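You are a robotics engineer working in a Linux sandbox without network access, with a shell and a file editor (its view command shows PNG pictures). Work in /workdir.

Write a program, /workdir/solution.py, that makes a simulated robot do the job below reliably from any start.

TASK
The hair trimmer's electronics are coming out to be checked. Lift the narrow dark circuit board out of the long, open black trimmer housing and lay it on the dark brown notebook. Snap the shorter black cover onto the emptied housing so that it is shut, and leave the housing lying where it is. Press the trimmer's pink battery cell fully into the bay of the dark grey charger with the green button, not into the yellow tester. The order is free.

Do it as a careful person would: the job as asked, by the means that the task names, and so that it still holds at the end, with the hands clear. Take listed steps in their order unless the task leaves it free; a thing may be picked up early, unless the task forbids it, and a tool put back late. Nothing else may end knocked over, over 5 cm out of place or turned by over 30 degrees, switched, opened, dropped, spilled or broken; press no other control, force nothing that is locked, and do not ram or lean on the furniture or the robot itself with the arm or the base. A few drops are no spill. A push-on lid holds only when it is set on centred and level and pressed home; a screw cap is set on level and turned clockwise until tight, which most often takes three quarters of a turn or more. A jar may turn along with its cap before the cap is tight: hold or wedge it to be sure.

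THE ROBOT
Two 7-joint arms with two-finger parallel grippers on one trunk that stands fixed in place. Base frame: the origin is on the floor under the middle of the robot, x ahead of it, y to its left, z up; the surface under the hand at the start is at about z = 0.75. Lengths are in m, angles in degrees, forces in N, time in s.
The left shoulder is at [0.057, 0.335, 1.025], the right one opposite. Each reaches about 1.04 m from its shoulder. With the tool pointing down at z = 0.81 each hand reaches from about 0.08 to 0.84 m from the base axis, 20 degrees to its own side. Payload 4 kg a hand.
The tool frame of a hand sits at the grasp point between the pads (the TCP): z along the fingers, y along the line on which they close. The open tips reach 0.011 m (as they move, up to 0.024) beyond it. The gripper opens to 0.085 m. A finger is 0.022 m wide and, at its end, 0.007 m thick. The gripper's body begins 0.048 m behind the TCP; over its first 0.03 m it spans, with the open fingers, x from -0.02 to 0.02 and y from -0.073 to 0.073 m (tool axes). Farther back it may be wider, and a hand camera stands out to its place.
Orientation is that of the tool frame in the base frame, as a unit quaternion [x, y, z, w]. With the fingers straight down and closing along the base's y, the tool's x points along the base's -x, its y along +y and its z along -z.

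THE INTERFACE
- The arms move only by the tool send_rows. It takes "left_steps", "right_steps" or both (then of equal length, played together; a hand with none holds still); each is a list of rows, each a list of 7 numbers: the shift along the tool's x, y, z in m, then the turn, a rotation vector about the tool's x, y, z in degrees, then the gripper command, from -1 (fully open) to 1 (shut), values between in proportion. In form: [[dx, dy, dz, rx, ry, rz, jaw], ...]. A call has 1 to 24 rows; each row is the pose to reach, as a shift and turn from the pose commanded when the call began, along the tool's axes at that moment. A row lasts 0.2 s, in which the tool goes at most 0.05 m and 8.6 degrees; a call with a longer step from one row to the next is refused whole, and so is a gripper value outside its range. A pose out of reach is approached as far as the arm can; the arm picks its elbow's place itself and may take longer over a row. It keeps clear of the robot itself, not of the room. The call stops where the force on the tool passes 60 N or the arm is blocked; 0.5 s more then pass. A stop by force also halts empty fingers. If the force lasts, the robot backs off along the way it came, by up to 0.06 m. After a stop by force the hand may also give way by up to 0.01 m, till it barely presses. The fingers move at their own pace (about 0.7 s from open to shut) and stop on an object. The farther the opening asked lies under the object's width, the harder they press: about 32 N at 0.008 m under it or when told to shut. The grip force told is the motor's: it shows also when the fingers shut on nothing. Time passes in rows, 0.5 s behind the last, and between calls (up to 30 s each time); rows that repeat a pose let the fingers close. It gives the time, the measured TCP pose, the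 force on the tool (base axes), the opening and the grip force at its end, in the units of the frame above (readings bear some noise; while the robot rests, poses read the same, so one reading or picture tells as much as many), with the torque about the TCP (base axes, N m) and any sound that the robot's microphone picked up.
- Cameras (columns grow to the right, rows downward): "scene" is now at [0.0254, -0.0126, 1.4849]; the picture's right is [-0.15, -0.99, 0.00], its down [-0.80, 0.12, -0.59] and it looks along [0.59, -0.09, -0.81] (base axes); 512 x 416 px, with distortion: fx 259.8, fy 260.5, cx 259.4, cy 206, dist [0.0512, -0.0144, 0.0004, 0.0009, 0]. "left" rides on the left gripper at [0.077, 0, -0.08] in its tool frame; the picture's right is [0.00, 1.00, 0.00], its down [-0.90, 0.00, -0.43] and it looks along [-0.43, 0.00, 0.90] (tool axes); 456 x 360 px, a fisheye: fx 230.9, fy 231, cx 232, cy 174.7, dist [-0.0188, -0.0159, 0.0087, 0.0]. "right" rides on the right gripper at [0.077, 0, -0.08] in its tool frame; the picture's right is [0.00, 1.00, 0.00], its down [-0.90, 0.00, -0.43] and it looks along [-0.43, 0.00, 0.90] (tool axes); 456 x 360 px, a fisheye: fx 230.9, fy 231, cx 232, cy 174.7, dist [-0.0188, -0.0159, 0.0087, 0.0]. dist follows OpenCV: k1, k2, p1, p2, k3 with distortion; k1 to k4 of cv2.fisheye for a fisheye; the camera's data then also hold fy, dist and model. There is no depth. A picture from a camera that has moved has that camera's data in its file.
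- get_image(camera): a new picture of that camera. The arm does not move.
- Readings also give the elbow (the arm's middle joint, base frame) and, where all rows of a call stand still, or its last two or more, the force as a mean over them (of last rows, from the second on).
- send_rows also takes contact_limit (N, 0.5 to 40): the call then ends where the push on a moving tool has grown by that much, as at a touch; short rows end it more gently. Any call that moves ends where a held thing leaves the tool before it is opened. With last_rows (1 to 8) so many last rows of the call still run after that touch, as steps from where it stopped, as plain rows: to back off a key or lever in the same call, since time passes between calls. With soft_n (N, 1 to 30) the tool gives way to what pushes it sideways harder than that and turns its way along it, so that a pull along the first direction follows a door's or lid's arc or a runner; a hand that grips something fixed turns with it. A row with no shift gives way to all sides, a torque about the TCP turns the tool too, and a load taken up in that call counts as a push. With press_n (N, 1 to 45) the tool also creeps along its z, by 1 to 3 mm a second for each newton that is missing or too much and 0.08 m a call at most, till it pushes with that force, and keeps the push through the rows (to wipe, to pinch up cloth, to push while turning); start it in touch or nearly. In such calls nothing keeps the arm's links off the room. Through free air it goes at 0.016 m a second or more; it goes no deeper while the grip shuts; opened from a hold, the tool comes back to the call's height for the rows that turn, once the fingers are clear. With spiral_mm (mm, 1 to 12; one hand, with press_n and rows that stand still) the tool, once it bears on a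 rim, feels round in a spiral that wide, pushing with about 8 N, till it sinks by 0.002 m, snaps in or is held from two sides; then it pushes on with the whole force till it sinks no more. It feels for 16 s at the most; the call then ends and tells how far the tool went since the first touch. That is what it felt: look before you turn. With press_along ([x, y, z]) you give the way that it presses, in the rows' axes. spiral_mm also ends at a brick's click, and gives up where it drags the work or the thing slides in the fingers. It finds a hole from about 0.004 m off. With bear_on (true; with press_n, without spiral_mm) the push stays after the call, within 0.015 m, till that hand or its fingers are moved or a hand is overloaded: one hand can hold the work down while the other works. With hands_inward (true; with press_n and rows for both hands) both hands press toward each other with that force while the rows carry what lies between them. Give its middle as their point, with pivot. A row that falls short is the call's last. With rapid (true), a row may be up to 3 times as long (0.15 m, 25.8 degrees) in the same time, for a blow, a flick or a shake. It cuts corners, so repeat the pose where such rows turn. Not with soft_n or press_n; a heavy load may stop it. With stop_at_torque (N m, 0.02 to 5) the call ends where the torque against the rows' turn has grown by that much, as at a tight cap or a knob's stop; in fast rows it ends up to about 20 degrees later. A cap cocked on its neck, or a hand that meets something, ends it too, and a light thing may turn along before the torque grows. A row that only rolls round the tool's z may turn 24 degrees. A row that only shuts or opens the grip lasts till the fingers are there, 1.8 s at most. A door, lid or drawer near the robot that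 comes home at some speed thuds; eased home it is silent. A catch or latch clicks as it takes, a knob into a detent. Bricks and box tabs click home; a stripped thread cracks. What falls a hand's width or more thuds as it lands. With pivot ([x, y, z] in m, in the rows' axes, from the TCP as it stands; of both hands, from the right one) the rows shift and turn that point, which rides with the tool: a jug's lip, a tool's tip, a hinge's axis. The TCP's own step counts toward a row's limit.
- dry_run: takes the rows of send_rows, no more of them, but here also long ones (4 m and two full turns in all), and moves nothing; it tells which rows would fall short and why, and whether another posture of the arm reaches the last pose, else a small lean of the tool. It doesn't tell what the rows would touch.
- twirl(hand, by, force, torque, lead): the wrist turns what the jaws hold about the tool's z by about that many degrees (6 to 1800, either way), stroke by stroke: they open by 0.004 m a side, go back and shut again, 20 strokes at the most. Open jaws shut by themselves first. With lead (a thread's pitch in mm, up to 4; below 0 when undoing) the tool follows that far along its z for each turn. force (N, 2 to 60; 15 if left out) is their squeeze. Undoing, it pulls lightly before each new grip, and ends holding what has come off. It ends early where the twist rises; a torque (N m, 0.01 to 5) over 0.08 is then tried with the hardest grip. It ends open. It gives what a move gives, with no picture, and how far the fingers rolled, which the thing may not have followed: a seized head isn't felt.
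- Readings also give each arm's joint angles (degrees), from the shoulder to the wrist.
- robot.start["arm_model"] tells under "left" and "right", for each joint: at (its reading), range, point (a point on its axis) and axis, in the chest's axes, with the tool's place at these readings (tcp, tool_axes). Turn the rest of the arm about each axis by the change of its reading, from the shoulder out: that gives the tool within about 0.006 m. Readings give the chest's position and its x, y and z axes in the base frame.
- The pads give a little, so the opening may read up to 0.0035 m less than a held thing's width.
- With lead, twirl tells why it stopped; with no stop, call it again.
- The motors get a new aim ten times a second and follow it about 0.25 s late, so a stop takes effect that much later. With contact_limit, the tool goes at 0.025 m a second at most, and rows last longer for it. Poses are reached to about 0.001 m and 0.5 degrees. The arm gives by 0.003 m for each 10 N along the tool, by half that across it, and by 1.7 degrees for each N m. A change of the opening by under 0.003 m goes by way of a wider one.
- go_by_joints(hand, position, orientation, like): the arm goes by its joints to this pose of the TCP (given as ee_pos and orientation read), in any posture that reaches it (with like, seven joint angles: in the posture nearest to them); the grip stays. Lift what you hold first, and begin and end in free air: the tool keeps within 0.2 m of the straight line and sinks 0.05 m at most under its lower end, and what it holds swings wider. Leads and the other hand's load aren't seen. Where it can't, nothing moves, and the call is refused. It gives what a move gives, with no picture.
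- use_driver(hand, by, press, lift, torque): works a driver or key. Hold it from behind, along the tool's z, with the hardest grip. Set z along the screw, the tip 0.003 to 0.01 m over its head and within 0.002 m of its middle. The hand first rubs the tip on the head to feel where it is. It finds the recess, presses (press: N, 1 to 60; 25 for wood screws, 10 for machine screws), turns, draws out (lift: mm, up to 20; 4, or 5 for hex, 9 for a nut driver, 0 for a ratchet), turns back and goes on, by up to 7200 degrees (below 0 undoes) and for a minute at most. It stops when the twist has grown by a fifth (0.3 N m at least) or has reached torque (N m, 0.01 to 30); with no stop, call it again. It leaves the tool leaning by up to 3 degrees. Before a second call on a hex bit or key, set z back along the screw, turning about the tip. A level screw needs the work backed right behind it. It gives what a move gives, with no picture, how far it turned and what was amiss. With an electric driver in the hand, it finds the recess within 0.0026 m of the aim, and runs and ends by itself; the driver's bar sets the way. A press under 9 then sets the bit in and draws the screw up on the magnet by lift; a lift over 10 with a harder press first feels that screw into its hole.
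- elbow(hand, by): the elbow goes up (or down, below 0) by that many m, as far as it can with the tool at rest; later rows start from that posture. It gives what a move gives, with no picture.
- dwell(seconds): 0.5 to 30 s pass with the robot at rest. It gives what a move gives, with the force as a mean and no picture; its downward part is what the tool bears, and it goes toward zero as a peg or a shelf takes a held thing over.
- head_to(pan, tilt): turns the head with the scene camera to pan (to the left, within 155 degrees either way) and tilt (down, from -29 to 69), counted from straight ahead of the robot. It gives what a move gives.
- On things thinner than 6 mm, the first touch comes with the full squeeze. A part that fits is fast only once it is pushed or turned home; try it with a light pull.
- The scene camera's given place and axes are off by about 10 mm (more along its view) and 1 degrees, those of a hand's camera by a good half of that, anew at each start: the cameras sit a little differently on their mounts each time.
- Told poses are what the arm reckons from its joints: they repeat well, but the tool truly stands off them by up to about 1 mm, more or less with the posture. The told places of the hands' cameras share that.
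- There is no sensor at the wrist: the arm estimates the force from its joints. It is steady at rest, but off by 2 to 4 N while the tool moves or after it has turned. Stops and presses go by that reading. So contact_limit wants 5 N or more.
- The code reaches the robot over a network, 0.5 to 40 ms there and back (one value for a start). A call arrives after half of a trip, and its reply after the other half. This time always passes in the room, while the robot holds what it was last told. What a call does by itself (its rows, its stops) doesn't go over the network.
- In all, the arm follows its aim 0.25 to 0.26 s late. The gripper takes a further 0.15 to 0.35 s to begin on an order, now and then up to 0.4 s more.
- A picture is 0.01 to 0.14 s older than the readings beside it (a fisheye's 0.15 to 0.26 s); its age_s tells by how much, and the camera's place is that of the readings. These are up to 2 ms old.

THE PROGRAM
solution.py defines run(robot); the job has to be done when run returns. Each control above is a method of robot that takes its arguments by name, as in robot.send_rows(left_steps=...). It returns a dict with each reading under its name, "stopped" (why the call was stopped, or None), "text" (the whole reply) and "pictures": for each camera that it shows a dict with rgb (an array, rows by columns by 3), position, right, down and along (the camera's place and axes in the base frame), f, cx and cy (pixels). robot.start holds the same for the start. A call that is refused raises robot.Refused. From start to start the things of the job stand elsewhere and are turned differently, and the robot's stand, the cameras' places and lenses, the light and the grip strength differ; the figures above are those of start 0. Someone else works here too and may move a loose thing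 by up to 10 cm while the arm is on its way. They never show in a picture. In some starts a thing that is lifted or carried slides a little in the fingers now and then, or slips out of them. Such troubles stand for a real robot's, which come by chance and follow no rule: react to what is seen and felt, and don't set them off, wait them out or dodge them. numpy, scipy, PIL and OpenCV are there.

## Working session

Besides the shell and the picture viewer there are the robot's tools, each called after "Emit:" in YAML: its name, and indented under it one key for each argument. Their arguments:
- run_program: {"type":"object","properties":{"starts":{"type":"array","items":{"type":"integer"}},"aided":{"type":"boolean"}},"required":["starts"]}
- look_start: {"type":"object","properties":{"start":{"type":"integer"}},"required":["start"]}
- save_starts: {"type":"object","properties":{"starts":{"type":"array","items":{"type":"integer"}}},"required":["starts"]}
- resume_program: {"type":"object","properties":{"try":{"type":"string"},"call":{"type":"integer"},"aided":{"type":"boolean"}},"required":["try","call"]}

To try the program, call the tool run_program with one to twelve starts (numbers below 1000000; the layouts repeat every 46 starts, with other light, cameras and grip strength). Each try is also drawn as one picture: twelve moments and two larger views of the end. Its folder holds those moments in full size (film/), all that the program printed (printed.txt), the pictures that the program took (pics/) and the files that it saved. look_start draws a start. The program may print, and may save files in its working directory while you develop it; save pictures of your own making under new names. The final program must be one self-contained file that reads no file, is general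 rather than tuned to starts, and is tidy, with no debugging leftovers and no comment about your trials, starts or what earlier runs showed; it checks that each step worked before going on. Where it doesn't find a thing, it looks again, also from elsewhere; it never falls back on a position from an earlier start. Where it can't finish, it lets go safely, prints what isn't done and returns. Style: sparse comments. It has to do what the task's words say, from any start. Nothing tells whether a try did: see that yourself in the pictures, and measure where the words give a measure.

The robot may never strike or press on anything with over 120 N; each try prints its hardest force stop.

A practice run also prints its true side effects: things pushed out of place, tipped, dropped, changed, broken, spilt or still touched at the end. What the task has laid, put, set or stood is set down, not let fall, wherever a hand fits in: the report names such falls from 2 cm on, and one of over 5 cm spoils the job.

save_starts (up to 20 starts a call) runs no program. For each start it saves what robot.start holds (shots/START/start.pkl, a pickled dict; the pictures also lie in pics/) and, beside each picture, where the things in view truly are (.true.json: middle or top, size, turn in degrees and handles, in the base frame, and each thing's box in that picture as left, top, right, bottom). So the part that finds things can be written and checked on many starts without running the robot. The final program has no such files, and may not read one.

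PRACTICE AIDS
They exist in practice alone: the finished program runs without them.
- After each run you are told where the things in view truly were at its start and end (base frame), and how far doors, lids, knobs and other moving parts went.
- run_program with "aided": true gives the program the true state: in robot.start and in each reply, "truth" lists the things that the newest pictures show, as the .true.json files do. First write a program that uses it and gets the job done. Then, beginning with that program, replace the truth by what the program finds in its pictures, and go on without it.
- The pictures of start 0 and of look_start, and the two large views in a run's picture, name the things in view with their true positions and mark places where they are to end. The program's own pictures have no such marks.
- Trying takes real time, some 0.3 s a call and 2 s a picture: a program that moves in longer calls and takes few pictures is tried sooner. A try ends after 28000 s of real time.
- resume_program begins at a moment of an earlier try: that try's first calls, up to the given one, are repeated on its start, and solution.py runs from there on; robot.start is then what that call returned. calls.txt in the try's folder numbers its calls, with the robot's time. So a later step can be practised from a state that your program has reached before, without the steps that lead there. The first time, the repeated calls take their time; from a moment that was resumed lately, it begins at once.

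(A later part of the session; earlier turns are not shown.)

```bash
cd /workdir; cat src/f_job.py
```

```text
# ---------------------------------------------------------------- the job

BOARD_BED = local(24.5, 0, 2)
COVER_SEAT = local(22, 0, 13.3)
BAY = local(0, 16.8, 7)
BAY_FROM_BEHIND = local(0, -16.8, -31)


def holds(tips, width, turns, aside=0.0):
    """Poses of the tool in a thing's frame, with the finger tips at this height (mm)."""
    return [local(0, aside, tips + tip_reach(width) / MM, yaw) @ FINGERS_DOWN for yaw in turns]


def misfit(thing, seat):
    """How far (mm) a thing's corners are off a seat, across and in height."""
    error = ((seat.inverse() @ thing.pose)(thing.corners) - thing.corners) / MM
    return np.abs(error[:, :2]).max(), np.abs(error[:, 2]).max()


class Job:
    def __init__(self, robot):
        self.robot, self.left, self.right = robot, Hand(robot, "left"), Hand(robot, "right")
        self.housing = Thing("housing", HOUSING_OUTLINE, dark, local(), box=(66, 18, 0, 14), slack=(3, 0.1, 0.1),
                             sight=(0.18, 0.025))
        self.notebook = Notebook("notebook", NOTEBOOK_OUTLINE, dark, local(), box=(53, 74, 0, 11), slack=(3, 0.1, 0.1),
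                                 sight=(0.22, 0.04), grain=3.0)
        self.charger = Thing("charger", CHARGER_OUTLINE, dark, local(z=25), box=(52, 38, -24, 13), slack=(4, 4, 4),
                             sight=(0.18, 0.035))
        self.overturned = Thing("overturned charger", charger_back, plain, local(z=33), box=(52, 38, -38, 0),
                                slack=(4, 15, 2), sight=(0.18, 0.035), carry=19, play=(4, 0.3, 4, 0.1, 2, 0.3))
        self.board = Thing("board", BOARD_OUTLINE, dark, local(z=2), box=(44, 13, 0, 16), slack=(6, 0.1, 3),
                           sight=(0.16, 0.015), grain=1.0, carry=19, play=(4, 1, 2, 0.5, 5, 1))
        self.tipped = Thing("tipped board", BOARD_BACK, plain, local(z=9, roll=45), box=(36, 12, -2, 0),
                            slack=(6, 15, 3), sight=(0.15, 0.06), grain=1.5, carry=25)
        self.cover = Cover("cover", COVER_OUTLINE + COVER_REST, dark, local(z=4.5, pitch=5), box=(45, 16.5, -3, 12),
                           slack=(6, 0.1, 3), sight=(0.16, 0.04), carry=22, play=(6, 0.5, 2, 0.1, 3, 1),
                           held_outline=COVER_OUTLINE)
        self.cell = Thing("cell", cell_outline, pink, local(z=7), box=(22, 7, -7, 7), slack=(4, 0.1, 0.5),
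                          sight=(0.14, 0.095), grain=1.8, carry=42, play=(6, 0.3, 0.7, 0.1, 0.7, 0.2))
        self.lying, self.dock, self.home = self.board, self.charger, None
        self.surveys, self.choices = [], itertools.cycle(range(4))

    # ------------------------------------------------------------ looking

    def sightings(self, hand, thing, view):
        def weight(pose):
            if thing is self.tipped:
                return 0.92 * (25 < pose.tilt < 80 and unit(pose.inverse()(view.camera.p))[2] > 0.35)
            return 1.18 if thing is self.board else 1.0

        found = [(likeness * weight(pose), pose) for likeness, pose in thing.sightings(view) if hand.reaches(pose.p)]
        return sorted(found, key=lambda pair: -pair[0]) or [(0.0, view.tool)]

    def confirm(self, hand, thing, guess, least=0.75):
        """Looks closely at where a thing is thought to be."""
        if guess is None or not hand.reaches(guess.p):
            return False
        point, roll = guess.p, 125
        for _ in range(3):
            spot = np.array([*point[:2], TABLE + thing.rest.p[2]])
            try:
                view = hand.look(spot, hand.yaw_for(spot, roll), thing.sight[0] + 0.03, 0.04)
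            except OutOfReach:
                break
            likeness, pose = self.sightings(hand, thing, view)[0]
            centred = np.linalg.norm((pose.p - point)[:2]) < 0.03
            if likeness > least and centred:
                thing.pose, thing.views = pose, [view]
                return True
            if likeness < 0.55 or pose.gap(guess)[0] > 0.15:
                break
            point, roll = pose.p, roll - 65 * centred
        return False

    def wide_views(self, hand, near):
        spots = [(x, y * hand.side) for x, y in ((0.38, 0.16), (0.55, 0.3), (0.38, -0.06), (0.33, 0.38), (0.54, 0.08))]
        if near is None:
            yield from self.surveys[::-1]
        elif hand.reaches(near.p):
            spots.insert(0, near.p[:2])
        for spot in spots:
            point = np.array([*spot, TABLE])
            try:
                self.surveys.append(hand.look(point, hand.yaw_for(point, 125), 0.37, 0.06))
            except OutOfReach:
                continue
            yield self.surveys[-1]

    def search(self, hand, thing, near):
        """Looks over the bench from high up, and closely at what may be the thing."""
        sightings, refuted = [], []

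        def check(least):
            for likeness, pose in sorted(sightings, key=lambda pair: -pair[0]):
                if likeness > least and len(refuted) < 4 and all(pose.gap(other)[0] > 0.03 for other in refuted):
                    if self.confirm(hand, thing, pose):
                        return True
                    refuted.append(pose)
            return False

        for view in self.wide_views(hand, near):
            sightings += self.sightings(hand, thing, view)
            if check(0.85):
                return True
        sightings = [(likeness, pose) for likeness, pose in sightings if not near or pose.gap(near)[0] < 0.2]
        return check(0.65) or self.confirm(hand, thing, near, 0.58)

    def find(self, hand, *looks):
        """Finds a thing; of several ways it may look, the first is the one it was last seen in."""
        near = looks[0].pose
        for seek in (self.confirm, self.search):
            for thing in sorted(looks, key=lambda look: look is self.tipped):
                if seek(hand, thing, near):
                    return thing
        raise Trouble(f"the {looks[0].name} is not to be seen")

    def examine(self, hand, thing, yaw):
        """Measures a thing from two opposite sides, ending at this yaw."""
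        thing.settle([hand.look(thing.pose.p, yaw + back, *thing.sight) for back in (180, 0)], (12, 8, 5, 3, 2))

    def calibrate(self, hand):
        """Finds how the hand's camera sits, from views all round the housing."""
        housing = self.housing
        self.find(hand, housing)
        fits = []
        for roll, height, before, pitch in ((125, 0.165, 0.03, 0), (55, 0.175, -0.01, 22), (-35, 0.165, 0.03, 0),
                                            (-35, 0.25, -0.04, 22), (-100, 0.17, 0.0, 12), (20, 0.16, 0.04, -5)):
            point = np.array([*housing.pose.p[:2], TABLE])
            view = hand.look(point, hand.yaw_for(point, roll), height, before, pitch)
            near = [pose for _, pose in housing.sightings(view) if abs(wrap(pose.yaw - housing.pose.yaw)) < 10]
            fits.append(max((housing.fit([view], pose) for pose in near[:1] + [housing.pose]), key=lambda f: f.match))
        views = [fit.views[0] for fit in fits]
        joint = Fit(views, housing.outline, Pose(point, housing.pose.R), [15, 15, 3, 0.1, 0.1, 12], reaches=())
        joint.traces = [fit.traces[0] for fit in fits]
        joint.solve((30, 15, 8, 4, 2, 1, 0.5), calibrate=True)
        joint.refine((4, 2, 2), calibrate=True)
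        if np.sort(joint.matches)[1] < 0.55 or np.abs(joint.shifts).max() > 0.0015:
            hand.mount.offset = Pose([0, 0, 0])
            raise Trouble("the housing does not look the same from all sides")
        hand.mount.known = True
        housing.pose, housing.views = joint.pose, views

    # ------------------------------------------------------------ handling

    def prepare(self, hand):
        (self.right if hand is self.left else self.left).park()
        hand.unwind()
        if not hand.mount.known:
            self.calibrate(hand)
        return hand

    def pick(self, hand, thing, hold, widths, opening):
        hand.opening, thing.astray = opening, True
        hand.travel(thing.pose @ hold @ local(z=-32))
        if not thing.still_there(hand.view()):
            raise Trouble(f"the {thing.name} has been moved")
        goal = thing.pose @ hold
        hand.go(goal @ local(z=-18), 0.01, contact_limit=10)
        if not hand.move(goal, 0.004, contact_limit=8) and hand.pose.gap(goal)[0] > 0.0025:
            hand.withdraw()
            raise Trouble(f"the fingers met something at the {thing.name}")
        hand.set_opening(0.0, touching=True)
        if not widths[0] < hand.width / MM < widths[1]:
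            hand.set_opening(opening, touching=True)
            hand.withdraw()
            raise Trouble(f"the fingers missed the {thing.name}")
        hand.load, hand.grip, hand.held_width, hand.source = thing, hand.pose.inverse() @ thing.pose, hand.width, goal
        hand.grip.p[1], thing.astray = hold.inverse().p[1], False
        hand.go(goal.shifted(0.017 * Z), 0.005)

    def bring(self, hand, target, seat, gaps, within):
        """Brings the held thing over its seat on the target; tells the tool's pose with the thing seated."""
        def goal():
            return target.pose @ seat @ hand.grip.inverse()

        stage = 0
        for _ in range(9):
            hand.travel(goal().shifted(gaps[stage] * target.pose.R[:, 2]))
            if not target.still_there(hand.view(), within):
                self.find(hand, target)
                self.examine(hand, target, goal().yaw)
                stage = 0
                continue
            shift, angle = hand.pose.gap(goal().shifted(gaps[stage] * target.pose.R[:, 2]))
            if stage == len(gaps) - 1 and shift < within and angle < 1000 * within:
                return goal()
            stage = min(stage + 1, len(gaps) - 1)
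        raise Trouble(f"the {hand.load.name} cannot be lined up with the {target.name}")

    def easiest(self, hand, options, *places):
        return min(options, key=lambda hold: max(abs(hand.roll(place @ hold)) for place in places))

    def push_home(self, hand, top, force):
        """Presses with the shut fingers on a point of a thing."""
        goal = top @ self.easiest(hand, holds(0, 0.0, (0, 180)), top)
        hand.opening = 0.0
        hand.travel(goal @ local(z=-20))
        hand.set_opening(0.0)
        hand.press(goal, force, start=8, early=8)
        hand.withdraw()

    # ------------------------------------------------------------ the cell

    def find_cell(self, hand):
        self.find(hand, self.cell)
        self.examine(hand, self.cell, self.cell.pose.yaw)

    def plus_end(self):
        """1 or -1: the end of the cell that shows a nub and a ring, where the other is plain."""
        unevenness = {}
        for view in self.cell.views:
            end = np.sign(self.cell.pose.inverse()(view.camera.p)[0])
            face = view.patch(self.cell.pose @ local(end * 21.4, pitch=90), np.linspace(-1.5, 2.5, 9),
                              np.linspace(-3, 3, 13))[0]
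            unevenness[end] = details(face[..., 1] / view.brightness, 1.2, 3).std()
        return max(unevenness, key=unevenness.get)

    def cell_misfit(self):
        return min(misfit(self.cell, self.charger.pose @ BAY @ local(yaw=yaw)) for yaw in (0, 180))

    def clutter(self, hold, opening):
        """How much of the bench under the open fingers is taken up by something dark."""
        goal, out = self.cell.pose @ hold, opening / 2 / MM + np.arange(16)
        ground = Pose([*goal.p[:2], TABLE], about(Z, goal.yaw))
        greys = [view.patch(ground, np.arange(-12, 13), np.r_[out, -out])[0].mean(axis=2) / view.brightness
                 for view in self.cell.views]
        return np.mean(np.max(greys, axis=0) < 0.45)

    def free_cell(self, hand):
        """Takes a hemmed-in cell wherever there is room for the fingers, and lays it on the open bench."""
        cell = self.cell
        options = [(holds(-3.8, 0.044, (-90, 90), aside), (40, 47), 0.053) for aside in (0, 6, -6)]
        options += [([local(x) @ hold for hold in holds(-3.8, 0.014, (0, 180))], (11, 17), 0.021)
                    for x in (12, -12, 22, -22)]
        options.sort(key=lambda option: self.clutter(option[0][0], option[2]))
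        turns, widths, opening = options[next(self.choices)]
        self.pick(hand, cell, self.easiest(hand, turns, cell.pose), widths, opening)
        hand.source = Pose([*(self.dock.pose.p - 0.14 * X)[:2], hand.source.p[2]], hand.source.R)
        hand.put_back()

    def take_cell(self, hand, place):
        cell = self.cell
        if cell.astray and cell.pose.p[2] < TABLE + 0.02 and self.clutter(FINGERS_DOWN, 0.023) > 0.06:
            self.free_cell(hand)
            self.find_cell(hand)
        if self.plus_end() < 0:
            cell.pose = cell.pose @ local(yaw=180)
        hold = self.easiest(hand, holds(-3.8, 0.014, (0, 180)), cell.pose, place)
        self.pick(hand, cell, hold, (11, 17), 0.023)

    def insert_cell(self, hand):
        charger = self.charger
        self.take_cell(hand, charger.pose @ BAY)
        for _ in range(3):
            goal = self.bring(hand, charger, BAY, [0.024, 0.016], 0.0015)
            if hand.press(goal, 17, start=12, early=99) < 4.5:
                break
            hand.withdraw(20)
        else:
            raise Trouble("the cell does not go into the bay")
        hand.release(0.022)
        charger.settle([hand.view()])

    def charge_face_up(self, hand):
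        cell, charger = self.cell, self.charger
        self.find_cell(hand)
        if self.cell_misfit()[0] > 4:
            self.insert_cell(hand)
        self.push_home(hand, charger.pose @ BAY @ local(z=7), 18)
        self.examine(hand, charger, hand.pose.yaw)
        cell.pose, cell.views = charger.pose @ BAY, []
        cell.settle(charger.views)
        across, height = self.cell_misfit()
        if across > 3 or height > 2.8:
            raise Trouble("the cell is not down in the bay")

    def find_charger(self, hand):
        self.dock = self.find(hand, self.dock, self.overturned if self.dock is self.charger else self.charger)
        self.examine(hand, self.dock, hand.yaw_for(self.dock.pose.p, 110))
        if self.dock is self.overturned:
            # Face down it rests on its bay, which raises that side.
            if not 8 < self.dock.pose.tilt < 32:
                raise Trouble("it is not clear how the charger lies")
            self.dock.pose = self.dock.pose @ local(yaw=180 * (self.dock.pose.R[2, 1] > 0))
            self.home = self.home or self.dock.pose

    def take_charger(self, hand):
        hold = self.easiest(hand, holds(-18, 0.075, (0, 180)), self.overturned.pose)
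        self.pick(hand, self.overturned, hold, (71, 79), hand.OPEN)
        hand.source = self.home @ hold

    def lay_cell_beside_charger(self, hand):
        ground = Pose([*self.home.p[:2], TABLE], about(Z, self.home.yaw))
        spot = min((ground @ local(x, -72, 7) for x in (0, -35, 35, -70, 70)),
                   key=lambda pose: max(hand.distance(pose.p), 0.71))
        self.find_cell(hand)
        self.take_cell(hand, spot)
        hand.travel((spot @ hand.grip.inverse()).shifted(0.012 * Z))
        hand.view()
        hand.lay_down(spot @ hand.grip.inverse())
        self.examine(hand, self.cell, hand.pose.yaw)

    def press_charger_onto_cell(self, hand):
        seat = self.cell.pose @ BAY_FROM_BEHIND.inverse()
        self.take_charger(hand)
        for _ in range(2):
            hand.travel((seat @ hand.grip.inverse()).shifted(0.017 * Z))
            hand.view()
        if not hand.grip_seen:
            raise Trouble("the charger has turned in the fingers")
        hand.press(seat @ hand.grip.inverse(), 12, start=13, early=99)
        hand.release(hand.OPEN)
        self.find_charger(hand)
        self.push_home(hand, self.overturned.pose @ local(y=-8), 22)
        self.find_charger(hand)

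    def cell_is_underneath(self, hand):
        bay = self.overturned.pose @ BAY_FROM_BEHIND
        skew = np.clip(wrap(hand.bearing(bay.p) - bay.yaw - 90), -58, 58)
        view = hand.look(bay.p, bay.yaw + 90 + skew, 0.05, 0.17, -35)
        sleeve = view.patch(bay @ local(y=-5, z=-2, roll=90), np.arange(-18, 19), np.arange(-2, 3))[0]
        return pink(sleeve.reshape(-1, 3) / view.brightness) > 0.5 and bay.tilt < self.home.tilt + 4

    def charge_face_down(self, hand):
        """A charger that its cord keeps face down is pressed onto the cell, and then put back."""
        def in_place():
            shift, angle = self.overturned.pose.gap(self.home)
            return shift < 0.035 and angle < 24

        if in_place() and not (self.cell.pose and self.cell_is_underneath(hand)):
            self.lay_cell_beside_charger(hand)
            self.press_charger_onto_cell(hand)
        if not in_place():
            self.take_charger(hand)
            hand.put_back()
            self.find_charger(hand)
        if not (in_place() and self.cell_is_underneath(hand)):
            raise Trouble("the charger is not back in its place with the cell in the bay")

    def charge_cell(self):
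        hand = self.prepare(self.left)
        self.find_charger(hand)
        if self.dock is self.charger:
            self.charge_face_up(hand)
        else:
            self.charge_face_down(hand)

    # ------------------------------------------------------------ the board

    def board_is_on_notebook(self, hand):
        self.find(hand, self.notebook)
        self.lying = self.find(hand, self.lying, self.tipped if self.lying is self.board else self.board)
        ends = (self.notebook.pose.inverse() @ self.lying.pose)(self.board.corners * [0.75, 1, 0]) / MM
        return self.lying is self.board and np.all(np.abs(ends[:, :2]) < self.notebook.box[:2])

    def take_flat_board(self, hand):
        """Takes the board by its two battery plates; tells how it is to be set down."""
        board = self.board
        options = holds(9.2, 0.0482, (-90, 90), 1.0)
        hold = options[0] if abs(hand.roll(board.pose @ options[0])) < 150 else options[1]
        self.examine(hand, board, (board.pose @ hold).yaw)
        self.pick(hand, board, hold, (45, 51), 0.056)
        return local(yaw=hand.yaw_for(self.notebook.pose.p, 125) - hold.yaw)

    def take_tipped_board(self, hand):
        """Pinches the raised edge; set down leaning the other way, the board then sinks onto its back."""
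        board = self.tipped
        self.examine(hand, board, board.pose.yaw)
        twist = max(0, 57 - board.pose.tilt)
        pinch = local(y=3, roll=twist - 90)
        hold = self.easiest(hand, [pinch @ hold for hold in holds(0, 0.0, (0, 180))], board.pose)
        self.pick(hand, board, hold, (-3, 9), 0.02)
        hand.grip = (local(roll=-twist) @ hold).inverse()
        return local(z=10.5, yaw=hand.bearing(self.notebook.pose.p) + 155, roll=122)

    def lay_board(self):
        hand, notebook = self.prepare(self.right), self.notebook
        self.board.pose = self.board.pose or self.housing.pose @ BOARD_BED
        if self.board_is_on_notebook(hand):
            return
        lie = self.take_flat_board(hand) if self.lying is self.board else self.take_tipped_board(hand)
        hand.lay_down(self.bring(hand, notebook, local(z=11, yaw=-notebook.pose.yaw) @ lie, [0.009], 0.012))
        if not self.board_is_on_notebook(hand):
            raise Trouble("the board does not lie flat on the notebook")

    def housing_is_empty(self):
        return self.lying.pose is not None and self.lying.pose.gap(self.housing.pose @ BOARD_BED)[0] > 0.05

    # ------------------------------------------------------------ the cover

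    def cover_sits(self, hand, yaw):
        self.examine(hand, self.cover, yaw)
        across, height = misfit(self.cover, self.housing.pose @ COVER_SEAT)
        return across < 8 and height < 5 if "snap" in hand.heard else across < 3.5 and height < 3.5

    def shut_housing(self):
        hand, cover, housing = self.prepare(self.left), self.cover, self.housing
        if cover.pose is None:
            self.find(hand, housing)
            self.examine(hand, housing, hand.yaw_for(housing.pose.p, 100))
        self.find(hand, cover)
        hold = self.easiest(hand, holds(1.3, 0.0324, (0, 180)), cover.pose, housing.pose)
        if self.cover_sits(hand, (cover.pose @ hold).yaw) and "snap" in hand.heard:
            return
        self.pick(hand, cover, hold, (29.5, 35.5), 0.043)
        hand.heard = ""
        for _ in range(3):
            goal = self.bring(hand, housing, COVER_SEAT, [0.012], 0.0015)
            if hand.press(goal, 24) < 1.5 or "snap" in hand.heard:
                break
            hand.withdraw(12)
        else:
            raise Trouble("the cover does not go down on the housing")
        hand.release(0.043)
        sits = self.cover_sits(hand, goal.yaw)
        if sits and "snap" not in hand.heard:
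            self.push_home(hand, cover.pose @ local(z=12), 26)
            sits = self.cover_sits(hand, goal.yaw)
        if not (sits and "snap" in hand.heard):
            raise Trouble("the cover has not snapped on")

    # ------------------------------------------------------------ trying again

    def attempt(self, step, tries=6):
        for _ in range(tries):
            try:
                self.left.put_back()
                self.right.put_back()
                step()
                return True
            except (Trouble, self.robot.Refused) as trouble:
                print(f"Setback: {trouble}.")
        return False


def run(robot):
    job, undone = Job(robot), []
    if not job.attempt(job.charge_cell):
        undone.append("the cell is not in the charger")
    if not job.attempt(job.lay_board):
        undone.append("the board is not on the notebook")
    if not (job.housing_is_empty() and job.attempt(job.shut_housing)):
        undone.append("the cover is not on the housing")
    job.attempt(job.left.park, 3)
    job.attempt(job.right.park, 3)
    print(f"Not done: {'; '.join(undone)}." if undone else "All three steps are done.")
```

```bash
cd /workdir; cat src/d_things.py; cat runs/056_start1029/printed.txt | head -60
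```

```text
class Thing:
    """What a thing looks like and where it was last seen.

    rest: its pose on the table; box: half length, half width, bottom and top (mm); slack: how much higher (mm),
    more rolled and more pitched (degrees) it may lie; sight: how far above and before it the camera goes (m);
    grain: mm a pixel in the search; carry: how high (mm) above the table it is carried; play: how far it may shift
    and turn in the fingers, in the tool's axes.
    """

    def __init__(self, name, outline, colour, rest, box, slack, sight, grain=2.0, carry=0, play=None,
                 held_outline=None):
        self.name, self.outline, self.held_outline = name, outline, held_outline or outline
        self.rest, self.box, self.slack, self.sight = rest, box, slack, sight
        self.colour, self.grain, self.carry, self.play = colour, grain, carry, play
        self.corners = np.array([(a * box[0], b * box[1], z) for a in (1, -1) for b in (1, -1) for z in box[2:]]) * MM
        self.pose, self.views, self.astray = None, [], False

    def fit(self, views, guess, reaches=(8, 5, 3, 2), slack=None):
        slack = slack or self.slack
        if not views[0].mount.known:
            slack, reaches = (15, *slack[1:]), reaches and (11, *reaches)
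        return Fit(views, self.outline, guess, [15, 15, *slack, 12], about(Z, guess.yaw), reaches)

    def raised_fits(self, views, guess, eye, heights, reaches=(8, 5, 3, 2)):
        """One view leaves open whether a thing lies on another: tries poses higher up on the line of sight."""
        ray = eye - guess.p
        return [self.fit(views, guess.shifted(ray * height * MM / ray[2]), reaches, (6, 12, 12)) for height in heights]

    def settle(self, views, reaches=(8, 5, 3, 2)):
        """Takes the pose that agrees with all these views."""
        fit = self.fit(views, self.pose, reaches)
        if self.carry and fit.matches.min() < (0.9 if self.astray else 0.7) and len(self.views) == 1 < len(views):
            raised = self.raised_fits(views, self.pose, self.views[0].camera.p, range(-12, 37, 6), reaches)
            fit = max([fit, *raised], key=lambda other: other.match + 0.08 * (other is fit))
        if fit.matches.min() < 0.45:
            raise Trouble(f"the {self.name} does not look the same from all sides")
        self.pose, self.views = fit.pose, views

    def still_there(self, view, within=0.002):
        """Whether the thing is about where it was; a small shift that shows plainly is followed."""
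        fit = self.fit([view], self.pose, slack=(0.5, 0.15, 0.15))
        shift, angle = fit.pose.gap(self.pose)
        moved = max(shift, angle * MM)
        if fit.match < 0.5 or moved > (max(within, 0.006) if fit.match > 0.8 else within):
            return False
        if moved < min(within, 0.002):
            self.settle(self.views[-5:] + [view], (3, 2))
        else:
            self.pose, self.views = fit.pose, [view]
        return True

    def candidates(self, view, edges=None, count=4):
        """Poses at which the slopes of a view from above agree best with the outline."""
        edges = edges or self.outline
        edges = edges(Z) if callable(edges) else [edge for edge in edges if edge.shown != "lower"]
        height = TABLE + self.rest.p[2] + 0.75 * np.mean([edge.points[:, 2].mean() for edge in edges])
        eye, axis = view.camera.p, unit(view.camera.R[:, 2] - Z)
        plane, steps = Pose(eye + axis * (height - eye[2]) / axis[2]), np.arange(-170, 171) * self.grain
        rgb, clear = view.patch(plane, steps, steps)
        clear, layers, slopes = cv2.erode(clear.astype(np.float32), np.ones((3, 3))), layers_of(rgb), {}
        for name in {edge.layer for edge in edges}:
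            slope = np.array(np.gradient(cv2.GaussianBlur(layers[name], (0, 0), 1.5))[::-1])
            slopes[name] = slope * clear / (np.hypot(*slope) + 4)
        half = int(np.linalg.norm(self.corners, axis=1).max() / MM / self.grain) + 3
        yaws, scores = range(0, 360, 9), []
        for yaw in yaws:
            kernels = {name: np.zeros((2, 2 * half + 1, 2 * half + 1), np.float32) for name in slopes}
            R = about(Z, yaw) @ self.rest.R
            for edge in edges:
                column, row, _ = np.round(edge.points @ R.T / MM / self.grain).astype(int).T + half
                for kernel, inward in zip(kernels[edge.layer], -R @ edge.outward.T):
                    np.add.at(kernel, (row, column), inward / np.sqrt(len(row)))
            scores.append(sum(cv2.filter2D(slope, -1, kernel, borderType=cv2.BORDER_CONSTANT)
                              for name in slopes for slope, kernel in zip(slopes[name], kernels[name])))
        best, which, poses = np.max(scores, axis=0), np.argmax(scores, axis=0), []
        for _ in range(count):
            row, column = np.unravel_index(best.argmax(), best.shape)
            cv2.circle(best, (int(column), int(row)), half // 2, -1, -1)
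            spot = Pose([*plane(np.array([steps[column], steps[row], 0]) * MM)[:2], TABLE])
            poses += [spot @ local(yaw=yaws[which[row, column]] + flip) @ self.rest for flip in (0, 180)]
        return poses

    def likeness(self, fit):
        """The fit's match, lowered where the colours are wrong or the thing is not in plain sight on the bench."""
        view, grid = fit.views[0], np.linspace(-1, 1, 11)
        middle, (length, width) = fit.pose @ local(z=np.mean(self.box[2:])), self.box[:2]
        seen = view.patch(middle, grid * length, grid * width)[1]
        inside = view.patch(middle, 0.7 * grid * length, 0.6 * grid * width)[0].reshape(-1, 3) / view.brightness
        around, in_sight = view.patch(middle, grid * (length + 70), grid * (width + 70))
        lowest = -0.012 if view.mount.known else -0.035
        if seen.mean() < 0.7 or not lowest < fit.pose.p[2] - TABLE - self.rest.p[2] < 0.045:
            return 0.0
        bare = np.percentile(np.append(around[in_sight].mean(axis=1), 0), 75) / view.brightness
        return fit.match * np.clip(self.colour(inside), 0, 1) * np.clip(bare / 0.7, 0, 1)

    def sightings(self, view):
        """Likeness and pose of what may be this thing in a view, the best first."""
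        found = []
        for guess in filter(None, self.candidates(view) + [self.pose]):
            fit = self.fit([view], guess)
            found.append((self.likeness(fit), fit.pose))
            for fit in self.raised_fits([view], guess, view.camera.p, (4, 14, 24) if self.astray else ()):
                found.append((0.95 * self.likeness(fit), Pose(fit.pose.p, about(Z, fit.pose.yaw) @ self.rest.R)))
        return sorted(found, key=lambda pair: -pair[0])


class Cover(Thing):
    """Black on the black housing, the cover is told by its button and its lettering."""

    def candidates(self, view):
        return super().candidates(view, COVER_OUTLINE + COVER_MARKS) + super().candidates(view, count=2)

    def likeness(self, fit):
        x, y = np.meshgrid(np.arange(-38, 24), np.arange(-7, 9))
        marks = (np.hypot(x + 28.65, y - 1.43) < 4.83) | ((abs(x + 10) < 14) & (abs(y - 0.5) < 2.5))
        return super().likeness(fit) * resemblance(fit, x, y, 12, marks) / 0.75


class Notebook(Thing):
    """The notebook is told from dark clutter by its label."""

    def likeness(self, fit):
        x, y = np.meshgrid(np.arange(-40, 48, 2), np.arange(26, 68, 2))
        label = (abs(x - 7.2) < 30.3) & (abs(y - 44.3) < 10.3)
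        return super().likeness(fit) * min(1, resemblance(fit, x, y, 11, label) / 0.7)


def resemblance(fit, x, y, z, marks):
    """How well light marks on a grid (mm) on top of a thing agree with what is seen there."""
    view = fit.views[0]
    seen = view.patch(fit.pose @ local(z=z), x[0], y[:, 0])[0].mean(axis=2) / view.brightness
    a, b = details(marks, 1, 6).ravel(), details(seen, 1, 6).ravel()
    return max(0, unit(a - a.mean()) @ unit(b - b.mean()))


def dark(colours):
    return (0.9 - np.percentile(colours.mean(axis=1), 20)) / 0.3


def plain(colours):
    grey = colours.mean(axis=1)
    return min((0.5 - np.median(grey)) / 0.15, (0.07 - grey.std()) / 0.03)


def pink(colours):
    red, green, blue = np.median(colours, axis=0)
    return min((red / (green + 0.01) - 1) / 0.3, (blue - green) / (abs(red - green) + 0.01) / 0.42)


off -1.2 0 peak 5.8 at 813.7 end 809.9 moved -1.7 0.5 yaw 0.8 m 0.89
off -1.2 1 peak 3.1 at 813.7 end 809.6 moved -1.4 0.5 yaw 0.7 m 0.88
off -1.2 -1 peak 1.9 at 809.3 end 809.3 moved -1.8 -0.3 yaw 0.8 m 0.88
off -0.6 0 peak 4.4 at 818.5 end 810.6 moved -2.2 1.1 yaw -0.2 m 0.95
off -0.6 1 peak 2.3 at 812.1 end 810.2 moved -1.1 0.2 yaw -0.1 m 0.95
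off -0.6 -1 peak 2.9 at 810.1 end 810.1 moved -1.2 0.6 yaw 0.1 m 0.97
off 0 0 peak 7.7 at 815.6 end 809.7 moved -0.6 0.5 yaw -0.3 m 0.96
off 0 1 peak 3.1 at 810.9 end 809.4 moved -1.3 0.3 yaw -0.1 m 0.97
off 0 -1 peak 2.5 at 816.1 end 810.1 moved -0.3 0.8 yaw 0.2 m 0.97
off 0.6 0 peak 7.6 at 815.4 end 809.9 moved -0.1 0.2 yaw 0.1 m 0.98
off 0.6 1 peak 8.2 at 815.3 end 808.3 moved -0.1 0.2 yaw 0.1 m 0.97
off 0.6 -1 peak 10.5 at 815.4 end 807.1 moved -0.1 0.5 yaw 0.4 m 0.97
Traceback (most recent call last):
  File "solution.py", line 1239, in run
    try: _run(robot)
         ~~~~^^^^^^^
  File "solution.py", line 1251, in _run
    goal = job.bring(h, ch, BAY @ local(dx, dy), [0.016, 0.016], 0.0015); before = ch.pose
  File "solution.py", line 906, in bring
    self.find(hand, target)
    ~~~~~~~~~^^^^^^^^^^^^^^
  File "solution.py", line 839, in find
    if seek(hand, thing, near):
       ~~~~^^^^^^^^^^^^^^^^^^^
  File "solution.py", line 1184, in g
    try: r = f(self, *a, **k)
             ~^^^^^^^^^^^^^^^
  File "solution.py", line 788, in confirm
    view = hand.look(spot, hand.yaw_for(spot, roll), thing.sight[0] + 0.03, 0.04)
  File "solution.py", line 682, in look
    self.travel(Pose(point, lean) @ Pose(offset, R))
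    ~~~~~~~~~~~^^^^^^^^^^^^^^^^^^^^^^^^^^^^^^^^^^^^^
  File "solution.py", line 625, in travel
    self.go(goal, step)
    ~~~~~~~^^^^^^^^^^^^
  File "solution.py", line 602, in go
    if not self.move(goal, step, **options) and "force" in self.stopped:
           ~~~~~~~~~^^^^^^^^^^^^^^^^^^^^^^^
  File "solution.py", line 595, in move
    self.send(path[first:] if last else path[first:first + 20], touching or not last, **options)
    ~~~~~~~~~^^^^^^^^^^^^^^^^^^^^^^^^^^^^^^^^^^^^^^^^^^^^^^^^^^^^^^^^^^^^^^^^^^^^^^^^^^^^^^^^^^^
  File "solution.py", line 1184, in g
    try: r = f(self, *a, **k)
             ~^^^^^^^^^^^^^^^
  File "solution.py", line 579, in send
    raise Trouble(f"the {thing.name} slipped out of the fingers")
<run_path>.Trouble: the cell slipped out of the fingers
```

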